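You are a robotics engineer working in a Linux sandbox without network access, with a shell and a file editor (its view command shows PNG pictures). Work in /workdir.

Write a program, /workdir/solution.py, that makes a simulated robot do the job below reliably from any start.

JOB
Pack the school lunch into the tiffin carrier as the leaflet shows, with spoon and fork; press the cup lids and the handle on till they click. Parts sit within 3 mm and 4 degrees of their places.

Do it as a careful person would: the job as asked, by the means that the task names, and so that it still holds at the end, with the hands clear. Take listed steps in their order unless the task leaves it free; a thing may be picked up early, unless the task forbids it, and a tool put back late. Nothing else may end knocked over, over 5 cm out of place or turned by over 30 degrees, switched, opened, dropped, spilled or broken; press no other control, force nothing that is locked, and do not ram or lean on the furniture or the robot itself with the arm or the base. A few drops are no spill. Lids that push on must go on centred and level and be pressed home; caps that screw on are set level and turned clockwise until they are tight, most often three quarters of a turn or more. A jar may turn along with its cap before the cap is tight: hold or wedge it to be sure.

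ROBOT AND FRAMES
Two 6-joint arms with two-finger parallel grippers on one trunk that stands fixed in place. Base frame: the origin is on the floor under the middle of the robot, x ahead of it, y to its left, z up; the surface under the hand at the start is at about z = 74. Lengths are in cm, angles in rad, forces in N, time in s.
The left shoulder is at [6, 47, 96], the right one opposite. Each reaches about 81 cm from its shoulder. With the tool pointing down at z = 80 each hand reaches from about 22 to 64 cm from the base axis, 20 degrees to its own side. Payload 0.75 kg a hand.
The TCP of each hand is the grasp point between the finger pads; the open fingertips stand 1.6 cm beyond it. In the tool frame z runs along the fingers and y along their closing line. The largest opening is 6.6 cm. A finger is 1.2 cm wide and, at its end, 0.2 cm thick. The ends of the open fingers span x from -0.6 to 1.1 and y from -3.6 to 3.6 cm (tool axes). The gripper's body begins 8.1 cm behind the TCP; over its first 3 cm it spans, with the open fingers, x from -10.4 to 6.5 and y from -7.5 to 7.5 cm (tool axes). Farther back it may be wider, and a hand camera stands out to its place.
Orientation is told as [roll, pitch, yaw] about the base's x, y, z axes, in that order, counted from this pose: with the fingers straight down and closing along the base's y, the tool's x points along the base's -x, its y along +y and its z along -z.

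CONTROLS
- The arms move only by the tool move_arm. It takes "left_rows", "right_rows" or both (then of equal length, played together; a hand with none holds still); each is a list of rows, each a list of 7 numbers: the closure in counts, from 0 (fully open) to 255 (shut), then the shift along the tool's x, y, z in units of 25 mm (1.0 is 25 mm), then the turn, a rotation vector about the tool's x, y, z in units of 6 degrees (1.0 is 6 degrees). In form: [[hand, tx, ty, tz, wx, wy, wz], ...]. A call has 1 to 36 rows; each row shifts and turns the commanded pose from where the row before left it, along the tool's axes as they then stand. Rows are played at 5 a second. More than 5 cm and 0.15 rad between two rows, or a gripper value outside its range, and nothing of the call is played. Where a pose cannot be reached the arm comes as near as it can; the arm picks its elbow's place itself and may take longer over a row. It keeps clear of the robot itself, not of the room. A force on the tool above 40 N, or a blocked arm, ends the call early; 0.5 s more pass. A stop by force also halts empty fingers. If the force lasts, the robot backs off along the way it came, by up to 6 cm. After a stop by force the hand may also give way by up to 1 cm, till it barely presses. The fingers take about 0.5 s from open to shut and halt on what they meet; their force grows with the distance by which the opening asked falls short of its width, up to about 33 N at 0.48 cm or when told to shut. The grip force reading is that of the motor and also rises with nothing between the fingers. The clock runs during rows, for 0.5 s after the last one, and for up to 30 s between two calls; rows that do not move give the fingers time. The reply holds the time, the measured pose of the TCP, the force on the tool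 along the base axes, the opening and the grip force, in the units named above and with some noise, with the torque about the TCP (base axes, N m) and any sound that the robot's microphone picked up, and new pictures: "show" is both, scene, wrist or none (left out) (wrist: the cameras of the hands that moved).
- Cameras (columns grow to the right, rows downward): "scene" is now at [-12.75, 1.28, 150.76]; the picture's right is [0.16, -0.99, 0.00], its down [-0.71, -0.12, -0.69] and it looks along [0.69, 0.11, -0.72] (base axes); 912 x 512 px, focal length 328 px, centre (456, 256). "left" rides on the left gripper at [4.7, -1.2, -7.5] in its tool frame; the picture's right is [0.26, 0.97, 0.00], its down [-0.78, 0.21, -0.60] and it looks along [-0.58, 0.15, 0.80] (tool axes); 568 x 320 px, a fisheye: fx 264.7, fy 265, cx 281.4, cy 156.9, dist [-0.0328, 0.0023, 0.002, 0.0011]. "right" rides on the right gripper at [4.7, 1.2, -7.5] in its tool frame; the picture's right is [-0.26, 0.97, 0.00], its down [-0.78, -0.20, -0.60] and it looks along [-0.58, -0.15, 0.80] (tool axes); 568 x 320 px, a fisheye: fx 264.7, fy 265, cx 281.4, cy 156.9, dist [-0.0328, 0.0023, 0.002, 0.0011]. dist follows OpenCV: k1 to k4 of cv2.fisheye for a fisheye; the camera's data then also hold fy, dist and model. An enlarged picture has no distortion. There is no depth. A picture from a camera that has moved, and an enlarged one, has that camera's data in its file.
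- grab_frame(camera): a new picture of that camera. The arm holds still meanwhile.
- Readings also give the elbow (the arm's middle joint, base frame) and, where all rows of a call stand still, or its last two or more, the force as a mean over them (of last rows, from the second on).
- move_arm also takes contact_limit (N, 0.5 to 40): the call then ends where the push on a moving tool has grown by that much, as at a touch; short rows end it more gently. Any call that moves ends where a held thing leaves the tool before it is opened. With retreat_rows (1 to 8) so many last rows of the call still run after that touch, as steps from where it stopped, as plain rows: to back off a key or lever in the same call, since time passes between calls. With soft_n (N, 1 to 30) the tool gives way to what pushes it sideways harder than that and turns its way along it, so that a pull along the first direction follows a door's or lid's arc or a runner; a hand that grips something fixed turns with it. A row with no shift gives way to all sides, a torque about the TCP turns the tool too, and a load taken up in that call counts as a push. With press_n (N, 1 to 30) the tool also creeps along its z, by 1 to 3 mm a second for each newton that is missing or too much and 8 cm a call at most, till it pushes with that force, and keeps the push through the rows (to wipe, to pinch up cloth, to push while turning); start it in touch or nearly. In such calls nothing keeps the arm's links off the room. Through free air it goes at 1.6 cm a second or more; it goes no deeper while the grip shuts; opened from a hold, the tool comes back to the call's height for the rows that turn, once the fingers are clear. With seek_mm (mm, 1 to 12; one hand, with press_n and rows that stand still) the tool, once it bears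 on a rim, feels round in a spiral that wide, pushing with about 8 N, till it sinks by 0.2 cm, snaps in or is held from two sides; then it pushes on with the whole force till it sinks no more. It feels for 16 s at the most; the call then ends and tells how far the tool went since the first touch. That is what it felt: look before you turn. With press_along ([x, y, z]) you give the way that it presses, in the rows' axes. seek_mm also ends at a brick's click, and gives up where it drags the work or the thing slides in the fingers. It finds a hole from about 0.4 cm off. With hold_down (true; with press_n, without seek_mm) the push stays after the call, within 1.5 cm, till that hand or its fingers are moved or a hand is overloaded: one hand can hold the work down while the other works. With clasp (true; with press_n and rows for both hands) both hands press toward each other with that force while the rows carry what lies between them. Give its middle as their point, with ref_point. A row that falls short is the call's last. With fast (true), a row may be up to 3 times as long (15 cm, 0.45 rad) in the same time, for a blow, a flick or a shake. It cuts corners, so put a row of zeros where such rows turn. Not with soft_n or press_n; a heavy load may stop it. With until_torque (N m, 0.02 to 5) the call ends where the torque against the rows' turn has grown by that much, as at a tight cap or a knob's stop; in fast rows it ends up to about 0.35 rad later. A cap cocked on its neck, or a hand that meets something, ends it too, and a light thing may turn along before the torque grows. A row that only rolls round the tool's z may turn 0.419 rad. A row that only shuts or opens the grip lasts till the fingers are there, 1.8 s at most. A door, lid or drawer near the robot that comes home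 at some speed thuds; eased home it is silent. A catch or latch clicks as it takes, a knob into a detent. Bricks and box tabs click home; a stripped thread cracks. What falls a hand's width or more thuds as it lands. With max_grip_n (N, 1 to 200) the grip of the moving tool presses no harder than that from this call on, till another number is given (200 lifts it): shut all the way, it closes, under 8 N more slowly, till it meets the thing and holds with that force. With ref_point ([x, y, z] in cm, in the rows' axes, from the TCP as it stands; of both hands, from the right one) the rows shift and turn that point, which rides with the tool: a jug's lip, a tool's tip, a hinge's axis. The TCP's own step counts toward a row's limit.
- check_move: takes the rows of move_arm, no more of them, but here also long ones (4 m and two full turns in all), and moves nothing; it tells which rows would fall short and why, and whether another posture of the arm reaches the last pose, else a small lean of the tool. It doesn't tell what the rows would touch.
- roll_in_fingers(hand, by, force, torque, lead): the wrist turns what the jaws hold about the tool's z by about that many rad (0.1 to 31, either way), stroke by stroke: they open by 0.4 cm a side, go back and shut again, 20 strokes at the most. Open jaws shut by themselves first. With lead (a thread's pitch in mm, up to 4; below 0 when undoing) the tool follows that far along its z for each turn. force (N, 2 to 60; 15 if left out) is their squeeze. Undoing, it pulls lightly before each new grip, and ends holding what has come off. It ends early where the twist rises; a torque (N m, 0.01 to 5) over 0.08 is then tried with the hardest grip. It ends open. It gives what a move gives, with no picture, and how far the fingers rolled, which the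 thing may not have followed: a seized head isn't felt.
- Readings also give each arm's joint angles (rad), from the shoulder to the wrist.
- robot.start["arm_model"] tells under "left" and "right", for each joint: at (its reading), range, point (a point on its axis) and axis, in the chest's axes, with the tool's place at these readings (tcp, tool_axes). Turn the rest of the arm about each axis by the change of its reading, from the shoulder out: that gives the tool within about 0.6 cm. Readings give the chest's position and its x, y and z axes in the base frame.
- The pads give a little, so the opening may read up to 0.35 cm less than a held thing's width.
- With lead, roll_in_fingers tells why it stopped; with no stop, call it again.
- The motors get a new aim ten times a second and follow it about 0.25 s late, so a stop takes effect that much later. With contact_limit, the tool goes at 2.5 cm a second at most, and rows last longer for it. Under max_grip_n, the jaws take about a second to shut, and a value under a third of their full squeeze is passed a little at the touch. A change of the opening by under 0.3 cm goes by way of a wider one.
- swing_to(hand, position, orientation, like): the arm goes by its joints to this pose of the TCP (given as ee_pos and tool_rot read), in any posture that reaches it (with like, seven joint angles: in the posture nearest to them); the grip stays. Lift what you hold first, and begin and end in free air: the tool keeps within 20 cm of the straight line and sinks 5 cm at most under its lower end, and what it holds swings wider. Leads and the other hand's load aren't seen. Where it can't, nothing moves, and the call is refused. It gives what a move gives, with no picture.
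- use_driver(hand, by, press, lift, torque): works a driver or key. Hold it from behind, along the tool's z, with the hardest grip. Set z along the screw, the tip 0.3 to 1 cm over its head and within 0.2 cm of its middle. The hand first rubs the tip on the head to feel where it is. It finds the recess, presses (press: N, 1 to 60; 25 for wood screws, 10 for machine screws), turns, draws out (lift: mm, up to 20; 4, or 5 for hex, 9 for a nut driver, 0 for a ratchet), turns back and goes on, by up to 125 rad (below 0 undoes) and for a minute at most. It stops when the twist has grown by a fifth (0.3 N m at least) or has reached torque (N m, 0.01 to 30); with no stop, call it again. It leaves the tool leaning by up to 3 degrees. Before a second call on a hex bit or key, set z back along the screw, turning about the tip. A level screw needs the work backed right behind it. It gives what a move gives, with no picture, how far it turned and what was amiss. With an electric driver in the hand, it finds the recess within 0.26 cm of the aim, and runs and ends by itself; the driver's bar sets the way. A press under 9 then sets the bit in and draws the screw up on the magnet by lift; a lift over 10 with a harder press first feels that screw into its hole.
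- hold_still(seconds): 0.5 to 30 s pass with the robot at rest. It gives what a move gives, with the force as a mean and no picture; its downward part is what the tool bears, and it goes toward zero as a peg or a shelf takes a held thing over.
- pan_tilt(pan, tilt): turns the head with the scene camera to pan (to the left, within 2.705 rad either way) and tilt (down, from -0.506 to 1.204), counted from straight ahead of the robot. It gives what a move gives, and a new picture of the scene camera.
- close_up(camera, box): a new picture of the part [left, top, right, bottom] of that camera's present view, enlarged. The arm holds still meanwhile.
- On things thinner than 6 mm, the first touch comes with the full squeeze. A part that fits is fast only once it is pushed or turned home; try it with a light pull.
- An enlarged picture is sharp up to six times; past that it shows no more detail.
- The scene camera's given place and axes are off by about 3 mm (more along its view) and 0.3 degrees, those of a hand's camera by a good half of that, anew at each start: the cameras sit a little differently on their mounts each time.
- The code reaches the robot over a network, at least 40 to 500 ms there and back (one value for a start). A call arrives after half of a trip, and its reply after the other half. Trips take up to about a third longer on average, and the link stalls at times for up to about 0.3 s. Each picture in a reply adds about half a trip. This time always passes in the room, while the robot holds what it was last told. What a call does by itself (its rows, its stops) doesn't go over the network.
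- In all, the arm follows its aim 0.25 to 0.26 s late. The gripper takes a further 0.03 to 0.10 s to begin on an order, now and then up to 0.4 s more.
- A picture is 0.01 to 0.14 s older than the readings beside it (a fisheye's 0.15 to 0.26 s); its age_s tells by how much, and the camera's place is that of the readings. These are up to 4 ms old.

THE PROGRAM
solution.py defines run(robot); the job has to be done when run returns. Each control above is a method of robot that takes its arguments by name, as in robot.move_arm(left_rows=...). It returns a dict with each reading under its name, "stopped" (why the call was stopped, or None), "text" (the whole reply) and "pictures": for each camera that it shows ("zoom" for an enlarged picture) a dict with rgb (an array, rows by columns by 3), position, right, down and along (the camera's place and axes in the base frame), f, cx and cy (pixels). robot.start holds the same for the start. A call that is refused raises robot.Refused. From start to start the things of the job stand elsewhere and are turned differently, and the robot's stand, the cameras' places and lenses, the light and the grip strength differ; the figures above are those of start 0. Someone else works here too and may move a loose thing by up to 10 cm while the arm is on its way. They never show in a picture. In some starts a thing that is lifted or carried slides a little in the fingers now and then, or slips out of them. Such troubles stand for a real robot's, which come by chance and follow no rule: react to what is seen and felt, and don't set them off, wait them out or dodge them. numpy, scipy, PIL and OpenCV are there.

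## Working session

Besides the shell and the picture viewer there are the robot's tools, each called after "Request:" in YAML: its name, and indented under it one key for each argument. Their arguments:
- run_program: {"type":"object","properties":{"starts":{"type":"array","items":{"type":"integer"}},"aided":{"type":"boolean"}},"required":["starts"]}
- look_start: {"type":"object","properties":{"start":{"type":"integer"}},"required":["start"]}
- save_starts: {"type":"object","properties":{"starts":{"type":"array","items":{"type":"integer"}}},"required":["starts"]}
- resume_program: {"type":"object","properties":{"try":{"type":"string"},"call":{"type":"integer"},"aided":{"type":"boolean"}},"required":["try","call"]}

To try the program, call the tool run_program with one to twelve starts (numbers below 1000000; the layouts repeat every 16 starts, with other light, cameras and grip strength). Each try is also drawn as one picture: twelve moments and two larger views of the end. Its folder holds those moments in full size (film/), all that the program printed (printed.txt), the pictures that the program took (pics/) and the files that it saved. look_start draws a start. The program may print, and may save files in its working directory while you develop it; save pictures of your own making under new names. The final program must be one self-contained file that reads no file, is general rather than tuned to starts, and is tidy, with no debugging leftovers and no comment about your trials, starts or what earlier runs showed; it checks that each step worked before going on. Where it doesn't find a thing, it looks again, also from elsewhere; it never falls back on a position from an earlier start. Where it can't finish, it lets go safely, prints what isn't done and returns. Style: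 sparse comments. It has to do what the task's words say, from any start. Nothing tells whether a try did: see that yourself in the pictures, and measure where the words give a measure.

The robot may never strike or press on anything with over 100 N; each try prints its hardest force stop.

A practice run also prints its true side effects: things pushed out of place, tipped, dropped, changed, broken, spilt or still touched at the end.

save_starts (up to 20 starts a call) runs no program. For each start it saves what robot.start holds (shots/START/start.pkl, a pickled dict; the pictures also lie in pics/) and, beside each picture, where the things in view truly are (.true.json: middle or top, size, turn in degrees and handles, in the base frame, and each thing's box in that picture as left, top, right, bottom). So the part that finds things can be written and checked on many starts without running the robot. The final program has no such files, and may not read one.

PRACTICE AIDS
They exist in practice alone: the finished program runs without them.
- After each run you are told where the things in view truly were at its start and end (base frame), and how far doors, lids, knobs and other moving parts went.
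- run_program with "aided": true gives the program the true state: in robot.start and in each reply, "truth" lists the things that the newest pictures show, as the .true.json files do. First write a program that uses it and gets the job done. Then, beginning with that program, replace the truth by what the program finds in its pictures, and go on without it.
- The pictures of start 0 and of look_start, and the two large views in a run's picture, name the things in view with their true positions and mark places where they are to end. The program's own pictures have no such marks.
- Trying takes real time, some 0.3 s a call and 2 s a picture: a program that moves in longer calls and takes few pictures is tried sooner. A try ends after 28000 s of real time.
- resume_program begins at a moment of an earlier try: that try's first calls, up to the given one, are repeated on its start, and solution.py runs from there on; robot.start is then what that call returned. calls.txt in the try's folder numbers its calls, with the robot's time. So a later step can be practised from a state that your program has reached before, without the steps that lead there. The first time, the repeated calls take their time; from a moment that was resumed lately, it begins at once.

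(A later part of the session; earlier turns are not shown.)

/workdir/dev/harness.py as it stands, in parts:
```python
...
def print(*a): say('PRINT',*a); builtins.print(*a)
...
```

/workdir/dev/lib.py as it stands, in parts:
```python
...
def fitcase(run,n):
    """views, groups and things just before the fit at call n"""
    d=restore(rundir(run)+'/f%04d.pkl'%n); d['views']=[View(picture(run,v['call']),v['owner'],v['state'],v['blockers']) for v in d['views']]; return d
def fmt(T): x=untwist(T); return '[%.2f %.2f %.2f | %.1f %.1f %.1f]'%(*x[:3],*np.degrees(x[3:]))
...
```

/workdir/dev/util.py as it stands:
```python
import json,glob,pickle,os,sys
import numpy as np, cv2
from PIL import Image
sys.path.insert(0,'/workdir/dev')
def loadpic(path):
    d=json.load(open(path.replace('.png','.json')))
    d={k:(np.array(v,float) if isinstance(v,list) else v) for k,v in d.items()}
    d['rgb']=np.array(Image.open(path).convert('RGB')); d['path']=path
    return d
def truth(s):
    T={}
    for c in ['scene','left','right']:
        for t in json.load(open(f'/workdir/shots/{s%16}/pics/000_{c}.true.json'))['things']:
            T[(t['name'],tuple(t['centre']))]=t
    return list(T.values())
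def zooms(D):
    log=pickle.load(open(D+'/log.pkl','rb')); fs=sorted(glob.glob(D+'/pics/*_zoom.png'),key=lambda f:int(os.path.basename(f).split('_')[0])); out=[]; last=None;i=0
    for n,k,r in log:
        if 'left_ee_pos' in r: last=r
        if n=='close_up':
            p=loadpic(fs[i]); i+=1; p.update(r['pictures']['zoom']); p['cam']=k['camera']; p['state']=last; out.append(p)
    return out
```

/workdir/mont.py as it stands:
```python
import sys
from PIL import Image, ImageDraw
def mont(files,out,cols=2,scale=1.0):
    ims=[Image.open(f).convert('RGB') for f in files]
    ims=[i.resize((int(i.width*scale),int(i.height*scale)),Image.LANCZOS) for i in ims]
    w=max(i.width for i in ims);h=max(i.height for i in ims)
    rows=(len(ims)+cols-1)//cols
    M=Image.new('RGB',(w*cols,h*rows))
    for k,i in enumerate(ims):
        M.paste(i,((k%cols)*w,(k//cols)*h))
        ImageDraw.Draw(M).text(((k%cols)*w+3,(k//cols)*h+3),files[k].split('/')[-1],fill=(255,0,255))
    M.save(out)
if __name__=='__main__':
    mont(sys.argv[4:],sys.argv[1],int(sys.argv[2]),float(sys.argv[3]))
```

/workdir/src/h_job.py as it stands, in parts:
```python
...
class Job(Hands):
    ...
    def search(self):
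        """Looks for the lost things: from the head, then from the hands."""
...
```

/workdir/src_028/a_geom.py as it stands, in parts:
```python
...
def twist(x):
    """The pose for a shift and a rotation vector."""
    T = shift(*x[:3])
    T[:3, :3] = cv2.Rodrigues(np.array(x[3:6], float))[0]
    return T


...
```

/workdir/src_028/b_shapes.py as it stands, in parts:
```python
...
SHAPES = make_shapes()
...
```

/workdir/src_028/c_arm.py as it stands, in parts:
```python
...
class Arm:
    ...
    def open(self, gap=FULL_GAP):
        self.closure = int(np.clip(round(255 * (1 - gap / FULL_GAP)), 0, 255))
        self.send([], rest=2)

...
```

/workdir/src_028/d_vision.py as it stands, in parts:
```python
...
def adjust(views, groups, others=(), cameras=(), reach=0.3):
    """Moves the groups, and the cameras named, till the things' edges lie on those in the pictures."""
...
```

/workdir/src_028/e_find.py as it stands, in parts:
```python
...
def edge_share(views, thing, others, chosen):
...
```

```bash
cd /workdir; python3 mont.py pics/a.png 1 1 runs/028_start61/f0714.jpg runs/028_start50/f0614.jpg; ls runs/028_start61/f071* runs/028_start50/f061*; for s in 49 54; do echo == $s; n=$(grep -n "DROP" runs/028_start$s/log.txt | head -1 | cut -d: -f1); tail -n +$((n-1)) runs/028_start$s/log.txt | grep -E "TAKE|PUT|PRINT|grip off|DROP|FIND|lower|PLACED|shut" | cut -c1-150; done
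```

```text
runs/028_start50/f0614.jpg
runs/028_start50/f0614.pkl
runs/028_start61/f0711.jpg
runs/028_start61/f0711.pkl
runs/028_start61/f0714.jpg
runs/028_start61/f0714.pkl
== 49
 570 1123.7 DROP spoon [40.09  5.57 96.97]
 570 1123.7 PRINT Trying again: dropped on purpose.
 571 1123.7 FIND spoon True [42.35  6.36 85.68] -> [40.36  5.86 74.12]
 571 1123.7 TAKE left spoon [40.36  5.86 74.12] lean 90 w 1.1/2.9
 582 1157.5   shut 0.8 20.8
 585 1159.8   grip off [-0.09 -0.04 -0.13 | -0.3 -0.5 0.5] gap 0.8
 585 1159.8 PUT spoon [53.23 30.61 82.5 ] way 3.14 (-1.8, 0, 0.4) 0
 601 1186.3   shut 0.85 5.6
 605 1194.7   lower True (0, 0)
 609 1198.7 PLACED spoon True try 2
 609 1198.7 TAKE left fork [38.61 -7.81 74.6 ] lean 39 w 0.2/2.0
 622 1224.4   shut 0.19 20.9
 625 1226.7   grip off [0.01 0.10 0.10 | 0.2 -0.8 0.1] gap 0.19
 628 1233.2 DROP fork [44.96 -2.47 97.05]
 628 1233.2 PRINT Trying again: dropped on purpose.
 629 1233.2 FIND fork True [45.21 -2.15 84.17] -> [45.6  -3.02 74.12]
 630 1268.3 TAKE right fork [45.6  -3.02 74.12] lean 65 w 2.2/4.0
 644 1288.0   shut 2.07 21.3
 647 1290.2   grip off [0.28 0.00 0.09 | -0.8 0.7 -0.8] gap 2.07
 647 1290.2 PUT fork [39. 13. 74.] way 3.14 () 0
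 655 1304.2   lower True (0, 0)
 658 1313.0 TAKE left fork [43.6  17.6  74.12] lean 45 w 2.2/4.0
 672 1338.0   shut 1.98 20.8
 675 1340.2   grip off [-0.01 0.10 0.25 | -0.5 0.3 -0.2] gap 1.98
 675 1340.2 PUT fork [53.16 15.4  82.5 ] way 3.14 (0.7, -3, 0.4) 2.0
 698 1369.8   shut 2.04 6.2
 700 1373.5   lower True (0, 0)
 708 1383.4 PLACED fork False try 3
 708 1383.4 TAKE left fork [53.36 15.68 82.51] lean 15 w 0.2/0.8
 717 1400.8 PRINT Trying again: the fingers met something at the fork.
 720 1405.0 TAKE left fork [53.32 15.64 82.51] lean 15 w 0.2/0.8
 732 1424.4   shut 0.21 20.3
 735 1426.7   grip off [-0.23 0.14 -0.07 | 0.2 -0.0 0.1] gap 0.21
 735 1426.7 PUT fork [53.12 15.39 82.5 ] way -3.14 () 0
 748 1441.5   shut 0.29 6.2
 752 1449.3   lower True (0, 0)
 760 1459.5 PLACED fork False try 5
 760 1459.5 TAKE left fork [52.92 15.14 82.5 ] lean 15 w 0.2/0.8
 770 1475.6   shut 0.22 21.1
 773 1477.9   grip off [-0.29 0.01 -0.02 | 0.1 0.9 0.3] gap 0.22
 773 1477.9 PUT fork [53.32 15.4  82.5 ] way -3.14 () 0
 786 1493.0   shut 0.23 4.7
 790 1500.6   lower True (0, 0)
 794 1504.4 PLACED fork True try 6
 795 1512.9 PRINT left: []
== 54
 504  987.3 DROP handle [44.13 20.49 99.25]
 504  987.3 PRINT Trying again: dropped on purpose.
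 505  987.3 FIND handle True [43.6  20.19 94.47] -> [28.7  20.33 75.34]
 505  987.3 TAKE left handle [28.7  20.33 75.34] lean 83 w 1.6/2.2
 518 1032.2   shut 1.51 23.6
 521 1034.3   grip off [-0.22 -0.03 -0.06 | -0.0 0.3 0.3] gap 1.51
 521 1034.3 PUT handle [36. 20. 74.] way 0.00 () 0
 527 1046.5   lower True (0, 0)
 529 1049.7 TAKE left handle [36. 20. 74.] lean 15 w 1.6/3.4
 537 1061.8   shut 1.48 23.8
 540 1064.0   grip off [0.03 0.01 -0.17 | 0.0 -0.0 0.4] gap 1.48
 540 1064.0 PUT handle [53.78 23.5  92.3 ] way 0.00 () 0
 552 1080.9   lower True (0, 0)
 553 1082.2   shut 1.48 23.9
 561 1089.4 PLACED handle True try 3
 561 1089.4 TAKE left spoon [34.61 -7.73 74.6 ] lean 30 w 2.8/4.6
 571 1108.7   shut 2.65 24.3
 574 1110.9   grip off [0.10 0.12 -0.06 | 1.4 -1.5 -0.4] gap 2.65
 574 1110.9 PUT spoon [53.61 31.16 82.5 ] way 3.14 (-1.8, 0, 0.4) 0
 590 1133.7   shut 2.74 5.5
 594 1141.2   lower True (0, 0)
 598 1144.2 PLACED spoon True try 1
 598 1144.2 TAKE left fork [40.98 -7.7  74.6 ] lean 33 w 2.2/4.0
 609 1167.5   shut 2.01 23.6
 612 1169.7   grip off [-0.04 -0.19 0.02 | -0.2 0.4 0.3] gap 2.01
 615 1175.3 DROP fork [47.68  2.72 97.43]
 615 1175.3 PRINT Trying again: dropped on purpose.
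 616 1175.3 FIND fork True [47.69  2.36 84.88] -> [46.97  1.5  74.13]
 616 1175.3 TAKE left fork [46.97  1.5  74.13] lean 115 w 1.1/2.9
 627 1217.7   shut 1.0 23.8
 630 1219.9   grip off [-0.06 0.06 0.07 | -0.4 -0.3 0.7] gap 1.0
 630 1219.9 PUT fork [37. 11. 74.] way 0.00 () 0
 637 1235.0   lower True (0, 0)
 639 1238.0 TAKE left fork [37.    4.5  74.12] lean 36 w 2.2/4.0
 654 1265.4   shut 2.03 23.7
 657 1267.6   grip off [-0.09 0.36 0.25 | 1.6 1.4 1.3] gap 2.03
 657 1267.6 PUT fork [54.27 15.94 82.5 ] way 0.00 (0.7, -3, 0.4) 0
 669 1286.5 PRINT Trying again: the fork has slid in the fingers.
 670 1289.2 PUT fork [54.2  15.97 82.5 ] way 0.00 (0.7, -3, 0.4) 0
 691 1310.5   shut 2.0 6.4
 695 1317.8   lower True (0, 0)
 699 1321.0 PLACED fork True try 4
 700 1327.1 PRINT left: []
```

View /workdir/pics/a.png

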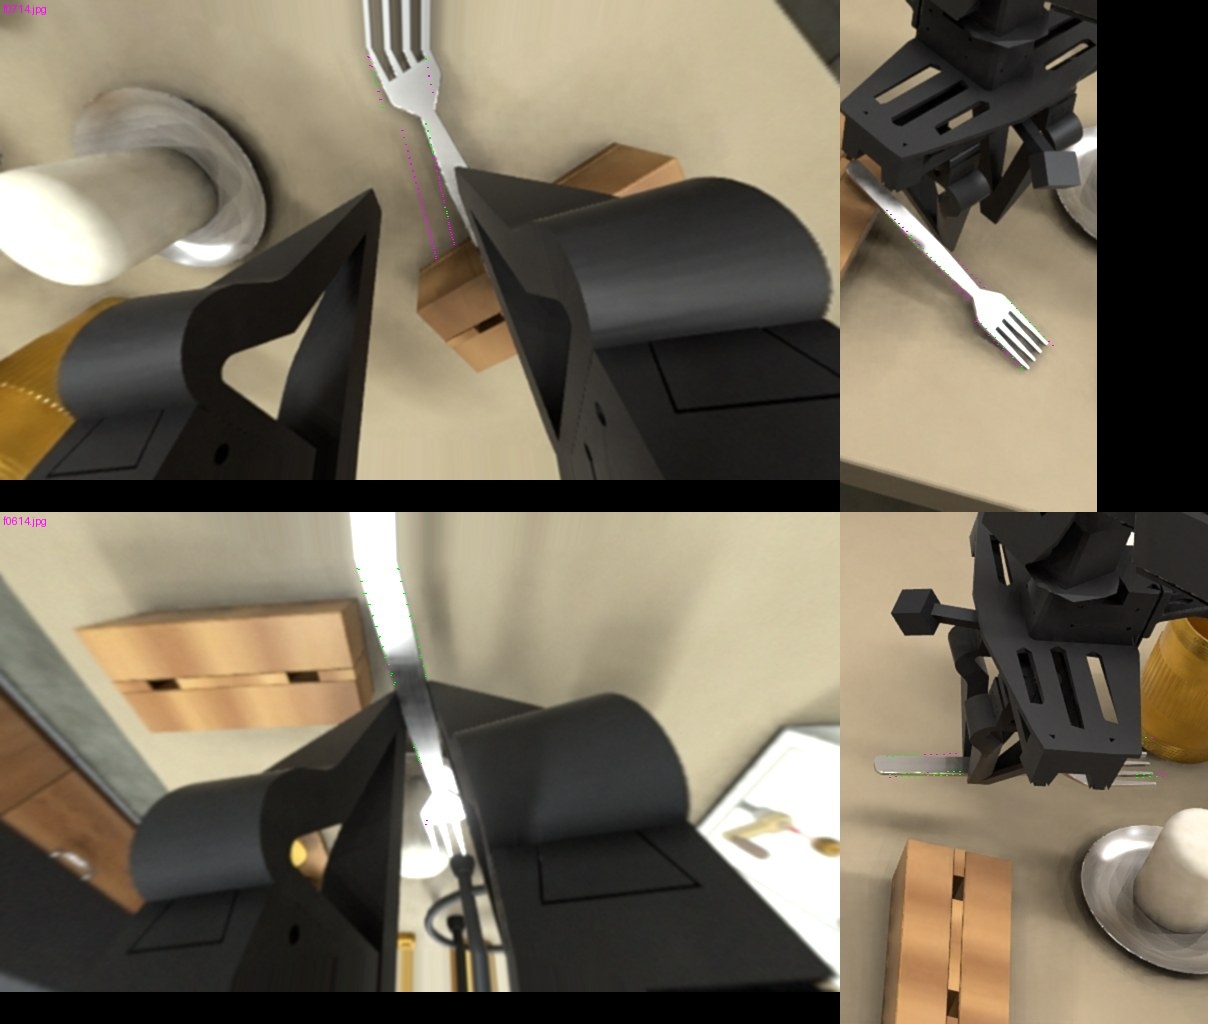

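```bash
cd /workdir/runs; for r in 028_*; do echo "== $r: $(grep -c 'lower False' $r/log.txt) lower-false; placed-false: $(grep 'PLACED.*False' $r/log.txt | awk '{print $1,$4,$5}' | tr '\n' ';')  takes $(grep -c TAKE $r/log.txt)"; grep -B3 'lower False' $r/log.txt | grep -E 'error|lower' | cut -c1-140; done; sed -n '/^ 698/,/^ 720/p' 028_start49/log.txt | cut -c1-420; grep -E "^ (75[2-9]|760|79[0-5]) " 028_start49/log.txt | cut -c1-300
```

```text
== 028_start49: 0 lower-false; placed-false: 708 fork False;760 fork False;  takes 26
== 028_start50: 0 lower-false; placed-false:   takes 23
== 028_start53: 0 lower-false; placed-false:   takes 21
== 028_start54: 0 lower-false; placed-false:   takes 24
== 028_start56: 0 lower-false; placed-false:   takes 21
== 028_start61: 0 lower-false; placed-false: 624 spoon False;655 spoon False;  takes 33
 698 1369.8   shut 2.04 6.2
 699 1371.6   move z23.6 [-0.01 0.11 -0.05 | 0.3 0.1 0.3] F [1.0, -0.6, 3.1]
 700 1373.5   move z22.6 [-0.00 0.13 -0.08 | 0.3 0.1 0.4] F [1.7, 0.0, 2.9]
 700 1373.5   lower True (0, 0)
 702 1376.8   move z24.9 [0.07 -0.16 -0.02 | -0.0 -0.2 0.2] F [8.2, -1.5, -1.7]
 704 1376.8   fit f0704 cam [0.05 -0.08 0.03 | 0.1 0.0 -0.0] frame 0.82/301 [0.01 -0.02 -0.00 | 0.0 0.0 -0.1] fork 0.74/121 [0.07 0.07 0.01 | 0.1 1.2 12.1]
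 704 1376.8   error fork [-0.08 -0.04  0.01] aside 0.22 h 0.01 lean 1.2 yaw 12.2
 708 1383.4   fit f0708 cam [-0.04 0.01 0.01 | 0.0 0.0 0.1] frame 0.74/388 [-0.00 0.00 0.00 | 0.0 0.0 0.1] fork 0.53/131 [0.15 -0.23 0.01 | -1.0 -0.1 -2.2]
 708 1383.4   error fork [-0.27  0.14  0.01] aside 0.24 h 0.01 lean 1.0 yaw 9.9
 708 1383.4 PLACED fork False try 3
 708 1383.4 TRUTH frame [52.8, 22.5, 83.8] yaw -90.0 tilt 0.0 mine [53.23 23.01] -90.0 | handle [0. 0.] z[18.3 23.1] yaw -180 tilt 0 | lid [-0.1  0. ] z[15.4 18.2] yaw -145 tilt 0 | spoon [-7.9  0. ] z[ 8.5 21.5] yaw 0 tilt 3 | fork [7.4 0.1] z[ 8.5 21.5] yaw 0 tilt 2 | divided tin [0. 0.] z[10.4 16. ] yaw -179 tilt 0 | fritter [-2.1 -2.2] z[11.2 14.1] yaw 23 tilt 0
 708 1383.4 CHECKPOINT 708 done 16 cpu 456 04:00 MB 508
 708 1383.4 TAKE left fork [53.36 15.68 82.51] lean 15 w 0.2/0.8
 712 1394.7   fit f0712 cam [-0.02 -0.02 0.01 | 0.1 0.1 0.0] frame 0.69/412 [0.02 -0.08 0.00 | 0.0 -0.0 -0.0] stand 1.00/97 [-0.01 0.00 -0.00 | -0.0 0.0 0.1] tray 0.99/148 [0.01 0.05 -0.01 | 0.0 0.0 0.0]
 713 1396.9   move z24.4 [0.05 0.08 0.14 | -0.0 -0.2 -0.0] F [4.4, -3.3, -2.7]
 715 1396.9   fit f0715 cam [0.03 0.00 0.00 | -0.0 0.0 -0.0] fork 0.63/141 [0.04 -0.01 0.00 | -0.3 1.0 -0.4]
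 716 1398.7   settle True 1 [-0.06 -0.08 -0.18 | 0.1 0.4 0.0]
 717 1400.8   move z21.4 [-0.21 0.44 -1.95 | 1.7 1.9 0.1] F [-2.5, 0.5, 15.2]
 717 1400.8 PRINT Trying again: the fingers met something at the fork.
 719 1403.7   move z24.5 [-0.04 0.13 -0.20 | 0.3 0.4 0.3] F [1.1, -0.1, -3.7]
 720 1405.0   move z24.4 [-0.01 0.11 -0.19 | 0.3 0.4 0.1] F [11.6, -8.5, 1.8]
 752 1449.3   move z21.0 [-0.15 0.12 -0.44 | 0.3 0.4 -0.1] F [1.3, -1.7, 5.1]
 752 1449.3   lower True (0, 0)
 754 1454.7   move z24.1 [-0.08 0.20 -0.41 | 0.4 0.2 0.2] F [3.8, -2.4, -1.4]
 756 1454.7   fit f0756 cam [0.09 0.08 -0.09 | -0.0 0.0 -0.1] frame 0.79/322 [0.00 0.02 -0.00 | 0.0 -0.0 -0.0] fork 0.63/115 [-0.01 0.23 0.01 | 1.6 0.9 10.8]
 756 1454.7   error fork [ 0.01 -0.25  0.01] aside 0.13 h 0.00 lean 1.9 yaw 10.8
 760 1459.5   fit f0760 cam [-0.04 0.03 -0.01 | -0.0 -0.0 -0.0] frame 0.75/358 [-0.00 0.00 -0.00 | 0.0 -0.0 0.1] fork 0.54/132 [-0.22 0.15 0.00 | -0.6 1.2 0.9]
 760 1459.5   error fork [ 0.25 -0.36  0.  ] aside 0.47 h 0.00 lean 1.3 yaw 11.7
 760 1459.5 PLACED fork False try 5
 760 1459.5 TRUTH frame [52.8, 22.5, 83.8] yaw -90.0 tilt 0.0 mine [53.25 22.99] -89.8 | handle [0. 0.] z[18.3 23.1] yaw -180 tilt 0 | lid [0. 0.] z[15.4 18.2] yaw -145 tilt 0 | spoon [-7.9  0. ] z[ 8.5 21.5] yaw 0 tilt 3 | fork [ 7.5 -0.1] z[ 8.5 21.5] yaw 0 tilt 0 | divided tin [0. 0.] z[10.4 16. 
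 760 1459.5 CHECKPOINT 760 done 16 cpu 463 04:03 MB 508
 760 1459.5 TAKE left fork [52.92 15.14 82.5 ] lean 15 w 0.2/0.8
 790 1500.6   move z21.1 [-0.07 0.14 -0.27 | 0.1 0.0 -0.2] F [1.0, -0.5, 3.6]
 790 1500.6   lower True (0, 0)
 792 1504.4   move z24.2 [0.07 -0.03 0.05 | 0.1 0.0 0.1] F [0.2, -0.5, -3.5]
 794 1504.4   fit f0794 cam [-0.00 -0.06 0.01 | -0.0 -0.0 0.1] frame 0.85/316 [-0.00 0.00 0.00 | 0.0 0.0 0.0] fork 0.66/124 [-0.17 -0.15 0.01 | -0.9 0.7 5.3]
 794 1504.4   error fork [0.18 0.14 0.01] aside 0.11 h 0.01 lean 1.1 yaw 5.3
 794 1504.4 PLACED fork True try 6
 794 1504.4 TRUTH frame [52.7, 22.5, 83.8] yaw -90.0 tilt 0.0 mine [53.21 22.98] -89.7 | handle [0. 0.] z[18.3 23.1] yaw -180 tilt 0 | lid [0. 0.] z[15.4 18.2] yaw -145 tilt 0 | spoon [-7.9  0. ] z[ 8.5 21.5] yaw 0 tilt 3 | fork [7.7 0.1] z[ 8.5 21.5] yaw 0 tilt 0 | divided tin [0.  0.1] z[10.4 16. 
 794 1504.4 CHECKPOINT 794 done 17 cpu 467 04:05 MB 508
 795 1512.9 PRINT left: []
```

```bash
cd /workdir/dev; cat audit.py | head -60; export OMP_NUM_THREADS=1 OPENBLAS_NUM_THREADS=1; python3 audit.py 028_start49 028_start50 028_start53 028_start54 028_start56 028_start61 2>&1 | cut -c1-400
```

```text
# true displacements of things that were not in the hand, between consecutive fits
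from lib import *
import re
def audit(run):
    lines=open(rundir(run)+'/log.txt').read().splitlines()
    ev=[(int(l[:4]),l[12:]) for l in lines if l[:4].strip().isdigit() and l[12:].startswith(('TAKE','PUT'))]
    last={}
    for f in sorted(glob.glob(rundir(run)+'/f*.pkl')):
        n=int(f[-8:-4]); d=restore(f); cur=[e for e in ev if e[0]<n]; cur=cur[-1][1] if cur else ''
        names={}
        for t in d['truth']: names.setdefault(KIND.get(t['name'],t['name']),[]).append(t)
        fr=names.get('frame',[None])[0]
        for k,ts in names.items():
            old=last.setdefault(k,[])
            for t in sorted(ts,key=lambda t:min([np.linalg.norm(np.subtract(t['centre'],o[1]['centre'])) for o in old],default=0)):
                free=[o for o in old if o[0]!=n]
                o=min(free,key=lambda o:np.linalg.norm(np.subtract(t['centre'],o[1]['centre'])),default=None)
                if o is None or (len(old)<COUNTS.get(k,1) and np.linalg.norm(np.subtract(t['centre'],o[1]['centre']))>2): old.append([n,t]); continue
                dd=np.subtract(t['centre'],o[1]['centre']); dy=wrap(t['yaw']-o[1]['yaw'],360)
                held=any(k in e[1] for e in ev if o[0]<=e[0]<n) or k in cur
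                rider=fr and k!='frame' and np.hypot(*np.subtract(t['centre'],fr['centre'])[:2])<8.5
                if not held and not rider and (np.linalg.norm(dd)>.25 or (abs(dy)>2 and k!='fritter')): print('  %d-%d %s moved %s yaw %.0f to %s during %s'%(o[0],n,k,dd,dy,t['centre'],cur[:45]))
                o[:]=n,t
for r in sys.argv[1:]: print(r); audit(r)
028_start49
  49-58 handle moved [ 0.2  0.  -6.1] yaw 0 to [42.6, 7.6, 76.4] during TAKE left noodle tin [58.28 39.47 74.  ] lean
028_start50
  47-56 fritter moved [-0.1 -0.3 -6.7] yaw 0 to [33.5, 18.6, 75.4] during TAKE left noodle tin [55.04 39.41 73.99] lean
028_start53
  51-55 fritter moved [ 2.1 -7.8  0. ] yaw -1 to [50.2, 34.7, 75.4] during TAKE left egg [39.7  51.3  74.38] lean 10 w 5
  544-551 fork moved [0.6 3.7 0. ] yaw 41 to [42.5, -0.3, 81.1] during PUT spoon [36.04 -2.31 74.6 ] way 3.14 () 0
028_start54
028_start56
028_start61
  234-243 frame moved [ 0.3 -0.1  0. ] yaw -1 to [52.5, 21.9, 83.8] during PUT cup lid [55.27 22.05 82.4 ] way 4.36 () 0
```

```bash
cd /workdir/runs; for r in 02[2-8]_*; do [ -f $r/log.txt ] || continue; awk -v r=$r '/error (spoon|fork)/{e=$0} /PLACED (spoon|fork)/{p=$0;k=$4} /TRUTH/&&p{n=split($0,a," \\| "); t=""; for(i=1;i<=n;i++) if(index(a[i],k)==1) t=a[i]; sub(/.*aside/,"aside",e); sub(/.*PLACED/,"",p); print r,p,"|",e,"|",t; p=""}' $r/log.txt; done; grep -E "^ (61[0-9]|62[0-4]) " 028_start61/log.txt | cut -c1-260
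```

```text
022_start11  spoon True try 1 | aside 0.20 h 0.15 lean 1.7 yaw -0.8 | spoon [-7.9   0.16] z[ 8.5 21.5] yaw -1 tilt 3
022_start11  fork True try 1 | aside 0.06 h -0.00 lean 1.3 yaw 7.0 | fork [ 7.61 -0.27] z[ 8.5 21.5] yaw 0 tilt 2
022_start4  spoon True try 1 | aside 0.18 h 0.07 lean 0.1 yaw 1.5 | spoon [-7.8  0.1] z[ 8.5 21.5] yaw 0 tilt 2
022_start4  fork True try 1 | aside 0.03 h 0.00 lean 2.0 yaw 7.8 | fork [7.6 0.1] z[ 8.5 21.5] yaw 0 tilt 0
022_start7  spoon True try 10 | aside 0.37 h -0.22 lean 0.6 yaw 1.6 | spoon [-7.39  0.22] z[ 8.4 21.6] yaw -180 tilt 4
022_start7  fork True try 1 | aside 0.46 h -0.00 lean 1.8 yaw 1.9 | fork [ 7.59 -0.27] z[ 8.5 21.6] yaw -180 tilt 3
023_start12  spoon True try 1 | aside 0.23 h 0.17 lean 1.6 yaw 0.0 | spoon [-7.81  0.15] z[ 8.5 21.6] yaw 0 tilt 3
023_start12  fork True try 1 | aside 0.15 h -0.00 lean 2.9 yaw 1.8 | fork [ 7.41 -0.12] z[ 8.5 21.5] yaw 0 tilt 3
023_start6  spoon True try 1 | aside 0.14 h 0.26 lean 2.0 yaw 2.5 | spoon [-7.61 -0.03] z[ 8.5 21.5] yaw 0 tilt 0
023_start8  spoon True try 1 | aside 0.10 h 0.14 lean 0.5 yaw -0.9 | spoon [-7.61 -0.  ] z[ 8.5 21.5] yaw 1 tilt 0
023_start9  spoon True try 1 | aside 0.23 h 0.07 lean 0.6 yaw 3.6 | spoon [-7.81 -0.03] z[ 8.5 21.5] yaw 1 tilt 2
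023_start9  fork True try 1 | aside 0.10 h 0.00 lean 1.3 yaw 2.3 | fork [7.61 0.03] z[ 8.5 21.5] yaw 1 tilt 0
025_start15  spoon True try 1 | aside 0.19 h 0.09 lean 0.7 yaw 1.6 | spoon [-7.8  0. ] z[ 8.5 21.5] yaw 0 tilt 3
025_start15  fork True try 1 | aside 0.14 h 0.01 lean 4.6 yaw 6.4 | fork [7.4 0. ] z[ 8.5 21.5] yaw 0 tilt 2
025_start2  spoon True try 1 | aside 0.19 h 0.32 lean 2.6 yaw 0.5 | spoon [-7.8   0.27] z[ 8.4 21.6] yaw 0 tilt 4
025_start5  spoon True try 1 | aside 0.12 h 0.04 lean 2.3 yaw 6.3 | spoon [-7.32  0.09] z[ 8.5 21.5] yaw -180 tilt 3
025_start5  fork False try 1 | aside 0.13 h 0.01 lean 4.8 yaw 16.9 | fork [ 8.44 -0.21] z[12.  24.5] yaw -0 tilt 18
027_start34  spoon True try 1 | aside 0.26 h 0.39 lean 2.8 yaw 1.9 | spoon [-7.83 -0.15] z[ 8.5 21.5] yaw 1 tilt 3
027_start34  fork True try 1 | aside 0.15 h -0.00 lean 0.7 yaw 3.5 | fork [ 7.52 -0.02] z[ 8.5 21.5] yaw 0 tilt 1
027_start35  spoon True try 1 | aside 0.07 h 0.14 lean 1.4 yaw -0.8 | spoon [-7.6  0.1] z[ 8.5 21.5] yaw -1 tilt 0
027_start35  fork True try 1 | aside 0.21 h 0.00 lean 1.5 yaw 5.9 | fork [ 7.7 -0.2] z[ 8.5 21.6] yaw -1 tilt 3
027_start38  spoon True try 1 | aside 0.11 h 0.15 lean 2.1 yaw 2.0 | spoon [-7.71 -0.03] z[ 8.5 21.5] yaw 1 tilt 0
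028_start49  spoon True try 2 | aside 0.16 h 0.08 lean 0.7 yaw 0.6 | spoon [-7.9  0. ] z[ 8.5 21.5] yaw 0 tilt 3
028_start49  fork False try 3 | aside 0.24 h 0.01 lean 1.0 yaw 9.9 | fork [7.4 0.1] z[ 8.5 21.5] yaw 0 tilt 2
028_start49  fork False try 5 | aside 0.47 h 0.00 lean 1.3 yaw 11.7 | fork [ 7.5 -0.1] z[ 8.5 21.5] yaw 0 tilt 0
028_start49  fork True try 6 | aside 0.11 h 0.01 lean 1.1 yaw 5.3 | fork [7.7 0.1] z[ 8.5 21.5] yaw 0 tilt 0
028_start50  spoon True try 2 | aside 0.21 h -0.07 lean 3.1 yaw 1.2 | spoon [-7.8  0.1] z[ 8.5 21.5] yaw 1 tilt 2
028_start54  spoon True try 1 | aside 0.18 h 0.25 lean 1.6 yaw 7.9 | spoon [-7.5   0.06] z[ 8.5 21.5] yaw 0 tilt 2
028_start54  fork True try 4 | aside 0.20 h 0.01 lean 2.1 yaw 6.2 | fork [7.81 0.13] z[ 8.5 21.5] yaw 0 tilt 3
028_start56  spoon True try 1 | aside 0.28 h 0.04 lean 1.0 yaw -0.8 | spoon [-7.62  0.06] z[ 8.5 21.5] yaw 0 tilt 0
028_start61  spoon False try 1 | aside 0.18 h -0.00 lean 2.7 yaw 8.4 | spoon [-7.7   0.17] z[ 8.5 21.5] yaw 179 tilt 2
028_start61  spoon False try 2 | aside 0.19 h 0.33 lean 2.1 yaw 13.5 | spoon [-7.41  0.04] z[ 8.5 21.5] yaw -180 tilt 1
028_start61  spoon True try 3 | aside 0.16 h 0.03 lean 1.6 yaw 2.8 | spoon [-7.4   0.07] z[ 8.5 21.5] yaw -180 tilt 1
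 611 1182.2   fit f0611 cam [0.06 -0.03 0.01 | 0.0 -0.0 -0.0] spoon 0.72/146 [-0.10 -0.01 -0.34 | -0.0 -0.0 0.0] frame 0.61/294 [0.00 0.00 0.00 | -0.0 -0.0 0.0]
 611 1182.2   error spoon [-0.14 -0.06  4.03] aside 0.17 h 4.03 lean 0.2 yaw -0.2
 612 1184.6   shut 0.48 5.9
 613 1186.4   move z23.8 [0.12 0.02 -0.06 | 0.1 0.0 0.3] F [0.8, -1.0, 2.7]
 614 1188.2   move z22.8 [0.05 0.03 -0.11 | 0.1 0.1 -0.2] F [0.6, -1.4, 3.8]
 615 1190.0   move z21.8 [0.04 -0.02 -0.06 | 0.1 0.0 -0.0] F [0.8, -1.3, 3.2]
 616 1192.1   move z20.6 [-0.02 -0.02 -0.25 | 0.2 0.4 -0.3] F [2.0, -2.2, 4.5]
 616 1192.1   lower True (0, 0)
 618 1195.5   move z23.7 [0.13 -0.04 -0.12 | 0.3 0.3 -0.0] F [-0.3, 0.1, -4.7]
 620 1195.5   fit f0620 cam [0.04 -0.10 -0.00 | 0.1 -0.2 -0.1] frame 0.61/310 [-0.02 -0.00 0.00 | -0.0 -0.0 0.1] spoon 0.46/93 [0.08 -0.01 -0.63 | -1.9 1.3 7.9]
 620 1195.5   error spoon [0.02 0.01 0.  ] aside 0.02 h 0.00 lean 0.0 yaw -0.1
 624 1202.1   fit f0624 cam [0.03 0.05 -0.06 | -0.0 0.0 0.0] frame 0.65/356 [0.01 0.00 -0.00 | -0.0 -0.0 -0.0] spoon 0.60/125 [0.14 0.05 0.01 | -0.4 -2.7 8.4]
 624 1202.1   error spoon [0.15 0.06 0.01] aside 0.18 h -0.00 lean 2.7 yaw 8.4
 624 1202.1 PLACED spoon False try 1
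 624 1202.1 TRUTH frame [52.5, 21.9, 83.8] yaw -1.0 tilt 0.0 mine [52.6 21.9] -1.3 | handle [-0.  0.] z[18.3 23.1] yaw 0 tilt 0 | lid [-0.   0.1] z[15.4 18.2] yaw 133 tilt 0 | spoon [-7.7   0.17] z[ 8.5 21.5] yaw 179 tilt 2 | divided tin [0.1 0.1] z[10.4 16. ]
 624 1202.1 CHECKPOINT 624 done 15 cpu 429 03:57 MB 493
 624 1202.1 TAKE left spoon [45.15 22.13 82.51] lean 0 w 0.5/1.1
```

```bash
cd /workdir/dev; cat > t100.py <<'E'
from lib import *
import re
for f in sorted(glob.glob('/workdir/runs/02[3-8]_*/log.txt')):
    run=f.split('/')[-2]; L=open(f).read().splitlines()
    for i,l in enumerate(L):
        m=re.search('PLACED (spoon|fork) (\w+)',l)
        if not m: continue
        j=i; fits=[]
        while 'lower' not in L[j]:
            if ' fit f' in L[j]: fits.insert(0,L[j])
            j-=1
        o=[]
        for fl in fits:
            n=int(fl[:4])
            try: d=fitcase(run,n)
            except Exception as e: o.append('err %s'%e); continue
            g=d['groups'][-1]; t=g.things[0]
            for th in d['things']: th.shape=SHAPES[th.kind]
            g.spread=np.array([.2,.2,.25,.04,.04,.01])
            adjust(d['views'],d['groups'],d['things'],[d['views'][0].owner],.5)
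            o.append('%d: old %s new %.2f/%d %s head %.2f'%(n,re.findall('(?:spoon|fork) ([0-9.]+/\d+)',fl)[-1],g.support,g.count,fmt(twist(g.errors)),edge_share(d['views'],t,d['things'],lambda m:m[:,2]>9)))
        print(run,m[1],m[2],' ; '.join(o),flush=True)
E
export OMP_NUM_THREADS=1 OPENBLAS_NUM_THREADS=1; python3 t100.py 2>&1 | cut -c1-260
```

```text
/workdir/dev/t100.py:6: SyntaxWarning: invalid escape sequence '\w'
  m=re.search('PLACED (spoon|fork) (\w+)',l)
/workdir/dev/t100.py:21: SyntaxWarning: invalid escape sequence '\d'
  o.append('%d: old %s new %.2f/%d %s head %.2f'%(n,re.findall('(?:spoon|fork) ([0-9.]+/\d+)',fl)[-1],g.support,g.count,fmt(twist(g.errors)),edge_share(d['views'],t,d['things'],lambda m:m[:,2]>9)))
023_start12 spoon True 543: old 0.67/144 new 0.68/142 [0.08 0.01 0.18 | 1.2 1.2 -0.0] head 0.89
023_start12 fork True 575: old 0.79/95 new 0.81/96 [-0.19 0.08 0.04 | 0.5 2.9 0.5] head 0.84
023_start6 spoon True 621: old 0.63/130 new 0.57/141 [0.09 0.07 0.26 | 0.2 -1.2 -0.1] head 0.71
023_start8 spoon True 637: old 0.64/83 new 0.64/86 [-0.02 -0.05 0.18 | -0.4 -0.2 -0.0] head 0.77
023_start9 spoon True 710: old 0.70/108 new 0.69/116 [0.14 0.07 0.05 | 0.5 0.6 0.5] head 0.63
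023_start9 fork True 741: old 0.78/80 new 0.74/62 [-0.13 -0.17 -0.01 | 3.2 1.0 0.8] head 0.88 ; 745: old 0.69/132 new 0.60/154 [0.28 0.09 -0.01 | 2.8 -0.6 -0.2] head 0.67
025_start15 spoon True 687: old 0.68/156 new 0.69/154 [0.09 0.00 0.08 | 0.0 0.9 0.2] head 0.89
025_start15 fork True 718: old 0.71/129 new 0.60/102 [0.12 0.11 0.01 | 0.8 -0.2 -0.1] head 0.71 ; 722: old 0.54/134 new 0.47/132 [-0.13 0.03 0.00 | 2.3 0.4 -0.4] head 0.56
025_start2 spoon True 730: old 0.63/161 new 0.64/159 [0.14 0.29 0.28 | 2.1 0.6 0.4] head 0.80
025_start5 spoon True 618: old 0.55/119 new 0.65/124 [0.31 -0.14 0.04 | -0.3 1.0 0.4] head 0.89
025_start5 fork False 668: old 0.52/98 new 0.47/96 [-0.07 -0.47 0.05 | -4.4 -0.5 0.1] head 0.40 ; 672: old 0.28/97 new 0.37/90 [-0.07 0.01 0.00 | -1.5 1.8 -0.0] head 0.46
027_start34 spoon True 658: old 0.70/130 new 0.67/136 [0.15 0.13 0.34 | -2.3 0.5 0.5] head 0.75
027_start34 fork True 691: old 0.83/115 new 0.80/103 [-0.09 0.08 0.02 | 0.2 1.4 0.4] head 0.85
027_start35 spoon True 603: old 0.65/142 new 0.65/140 [0.11 -0.01 0.14 | 0.1 -1.4 -0.2] head 0.86
027_start35 fork True 660: old 0.71/85 new 0.84/64 [-0.03 0.03 -0.00 | -0.1 -0.5 -0.1] head 0.91
027_start38 spoon True 555: old 0.57/135 new 0.60/142 [0.25 -0.04 0.12 | -0.1 -1.5 -0.0] head 0.83
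028_start49 spoon True 609: old 0.74/144 new 0.75/138 [0.09 -0.04 0.05 | -0.7 0.6 0.1] head 0.76
028_start49 fork False 704: old 0.74/121 new 0.79/108 [-0.11 -0.03 0.02 | -0.7 2.0 0.6] head 0.81 ; 708: old 0.53/131 new 0.55/152 [0.12 -0.09 0.01 | -0.1 0.2 -0.0] head 0.42
028_start49 fork False 756: old 0.63/115 new 0.58/100 [-0.02 -0.03 0.02 | -1.5 0.2 0.5] head 0.55 ; 760: old 0.54/132 new 0.53/152 [-0.18 0.15 -0.00 | -0.6 0.9 0.5] head 0.60
028_start49 fork True 794: old 0.66/124 new 0.63/122 [-0.11 -0.10 0.02 | -0.6 -0.0 0.6] head 0.77
028_start50 spoon True 582: old 0.79/129 new 0.77/134 [0.07 0.18 -0.06 | 2.7 1.2 0.3] head 0.93
028_start54 spoon True 598: old 0.59/127 new 0.61/130 [0.15 -0.14 0.14 | 0.1 -2.7 -0.1] head 0.83
028_start54 fork True 699: old 0.65/136 new 0.54/125 [-0.09 -0.13 0.02 | -1.4 2.6 0.7] head 0.72
028_start56 spoon True 612: old 0.62/80 new 0.67/89 [-0.09 0.01 0.04 | 0.6 -1.4 0.0] head 0.73
028_start61 spoon False 620: old 0.46/93 new 0.62/84 [0.22 -0.07 -0.73 | -2.5 0.5 0.1] head 0.63 ; 624: old 0.60/125 new 0.67/138 [0.14 -0.02 0.04 | -0.5 -3.5 -0.2] head 0.97
028_start61 spoon False 651: old 0.55/146 new 0.54/112 [0.16 -0.07 0.21 | -0.6 -2.2 0.3] head 0.53 ; 655: old 0.58/143 new 0.44/135 [-0.09 -0.07 0.34 | -1.8 -0.1 0.9] head 0.52
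028_start61 spoon True 689: old 0.61/125 new 0.63/127 [0.32 0.01 -0.01 | 0.1 -1.3 0.4] head 0.73
```

```bash
cd /workdir/runs; sed -n '/^ 20[0-9] .*TAKE/,/^ 24[0-9] .*PLACED/p' 028_start53/log.txt | grep -v TRUTH | cut -c1-220 | head -50; sed -n '/^ 2[12][0-9] .*TAKE/,/^ 2[5-9][0-9] .*PLACED/p' 028_start61/log.txt | grep -v TRUTH | cut -c1-220 | head -70
```

```text
 203  439.5 TAKE left cup lid [32.95  9.66 73.97] lean 8 w 5.0/6.6
 207  461.7   fit f0207 cam [-0.03 -0.00 0.12 | 0.0 0.0 0.0]
 208  465.2   move z5.4 [-0.04 -0.08 0.00 | 0.1 -0.3 -0.0] F [-0.1, -0.2, 1.7]
 210  465.2   fit f0210 cam [-0.07 0.02 0.01 | 0.0 -0.0 -0.0] cup lid 0.82/114 [-0.04 -0.05 -0.01 | 0.0 0.0 -0.0]
 210  465.2   settle True 0 [-0.04 -0.06 -0.01 | 0.1 -0.4 -0.0]
 211  468.1   move z2.2 [-0.09 -0.02 -0.02 | 0.1 -0.1 -0.2] F [-2.4, 6.1, 2.4]
 211  468.1   settle True 0 [-0.09 -0.02 -0.02 | 0.1 -0.1 -0.2]
 212  470.4   shut 4.99 10.3
 213  472.7   move z8.7 [0.00 0.05 -0.12 | 0.2 0.1 -0.0] F [2.1, -1.1, -5.9]
 215  472.7   fit f0215 cam [0.03 0.01 -0.05 | 0.0 0.0 0.0] cup lid 0.89/93 [0.04 0.04 0.02 | -0.1 -1.1 0.0]
 215  472.7   grip off [0.17 0.02 0.10 | 0.0 -0.8 0.3] gap 4.99
 215  472.7 PUT cup lid [60.84 26.97 82.4 ] way 1.05 () 0
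 218  479.7   fit f0218 cam [-0.04 -0.01 0.09 | 0.0 0.1 -0.0] cup lid 0.83/126 [-0.04 -0.01 0.07 | 0.3 0.3 -0.0] frame 0.76/264 [0.13 -0.13 0.00 | 0.0 -0.0 1.6] plain tin 0.76/195 [0.15 0.06 -0.00 | 0.0 0.0 0.0] sauce cu
 219  482.3   settle True 1 [-0.00 0.01 -0.06 | 0.5 0.2 0.2]
 220  484.2   move z11.9 [-0.02 -0.03 -0.21 | 0.2 0.1 -0.1] F [0.2, -0.2, 5.8]
 220  484.2   settle True 0 [-0.02 -0.03 -0.21 | 0.2 0.1 -0.1]
 222  484.2   fit f0222 cam [0.01 -0.02 -0.05 | 0.1 0.1 0.0] cup lid 0.37/126 [0.09 -0.02 -0.24 | -0.0 -1.3 0.0] frame 0.80/244 [0.02 -0.00 0.00 | 0.0 -0.0 -0.1] plain tin 0.76/201 [0.02 0.03 -0.00 | -0.0 0.0 0.0] sauce 
 222  484.2   fit f0222 cam [0.02 0.01 -0.02 | 0.0 0.1 -0.0] cup lid 0.88/141 [0.31 0.03 0.06 | 0.0 -16.1 -0.0] frame 0.80/245 [0.00 0.01 0.00 | 0.0 -0.0 0.1] plain tin 0.81/196 [0.00 0.02 -0.00 | -0.0 0.0 0.0] sauce cup
 222  484.2   fit f0222 cam [0.02 0.02 -0.02 | -0.0 0.1 -0.0] cup lid 0.93/147 [0.00 0.01 0.01 | 0.2 -1.1 0.3] frame 0.80/245 [0.00 0.00 0.00 | 0.0 -0.0 0.0] plain tin 0.84/194 [0.00 0.01 -0.00 | 0.0 0.0 0.0] sauce cup 1
 222  484.2 PRINT Trying again: the cup lid can't be brought to where it should go.
 223  489.1   move z13.9 [-0.00 -0.04 0.27 | -0.1 -0.0 0.4] F [0.0, 0.5, -3.9]
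 223  489.1 CHECKPOINT 223 done 6 cpu 170 03:30 MB 502
 223  489.1 PUT cup lid [61.1  27.04 82.4 ] way 4.54 () 0
 227  499.0   fit f0227 cam [-0.05 -0.07 0.04 | -0.1 0.1 -0.1] cup lid 0.90/99 [0.03 -0.04 0.10 | -0.0 0.2 -0.0] frame 0.77/283 [0.03 -0.01 0.00 | 0.0 -0.0 -0.2] plain tin 0.77/241 [0.00 -0.05 -0.00 | 0.0 0.0 0.0] sauce 
 228  501.9   move z13.7 [0.05 -0.01 0.11 | 0.1 -0.2 0.3] F [-10.7, 5.0, -1.4]
 228  501.9   settle True 0 [0.06 -0.01 0.11 | 0.1 -0.2 0.3]
 229  503.8   move z11.8 [-0.04 0.08 -0.03 | 0.0 -0.1 0.1] F [0.7, 0.1, 3.5]
 229  503.8   settle True 0 [-0.04 0.08 -0.03 | 0.0 -0.1 0.1]
 231  503.8   fit f0231 cam [-0.00 -0.03 0.00 | -0.0 0.1 -0.1] cup lid 0.89/103 [-0.03 0.02 0.05 | -0.1 -0.1 -0.0] frame 0.76/244 [0.01 0.00 0.00 | 0.0 -0.0 -0.0] plain tin 0.86/225 [-0.02 0.01 -0.00 | 0.0 0.0 0.0] sauce
 235  509.4   settle True 4 [-0.03 0.04 0.10 | -0.0 -0.1 -0.1]
 236  511.5   move z10.3 [0.01 0.01 -0.25 | -0.1 0.0 0.1] F [-2.0, 0.0, 3.4]
 236  511.5   lower True (0, 0)
 237  513.0 REPLY move_arm None heard: snap
 237  513.0   shut 4.94 28.1
 240  517.5   move z13.5 [-0.04 -0.12 0.24 | -0.1 -0.1 -0.3] F [1.1, -0.1, -4.6]
 242  517.5   fit f0242 cam [-0.01 -0.03 0.01 | -0.0 0.1 0.0] frame 0.77/277 [0.08 -0.08 0.00 | 0.0 -0.0 0.7] plain tin 0.76/242 [0.21 -0.08 -0.00 | 0.0 -0.0 0.0] closed cup 0.88/137 [0.03 0.12 0.03 | 0.0 -0.0 0.0] stew 
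 242  517.5   error closed cup [0.15 0.35 0.03] aside 0.38 h 0.03 lean 0.0 yaw 0.0
 242  517.5   error stew cup [ 0.14 -0.23  0.05] aside 0.27 h 0.05 lean 0.0 yaw 0.0
 246  523.3   fit f0246 cam [-0.02 -0.03 0.03 | -0.0 0.2 -0.0] frame 0.81/350 [-0.04 -0.01 0.00 | 0.0 -0.0 0.0] plain tin 0.73/289 [0.01 0.02 -0.00 | 0.0 0.0 -0.0] closed cup 0.92/138 [-0.04 -0.02 0.02 | -0.0 -0.0 -0.0] 
 246  523.3   error closed cup [0.13 0.31 0.02] aside 0.34 h 0.02 lean 0.0 yaw 0.0
 246  523.3   error stew cup [ 0.12 -0.24  0.03] aside 0.27 h 0.03 lean 0.0 yaw 0.0
 246  523.3 PLACED cup lid True try 2
```

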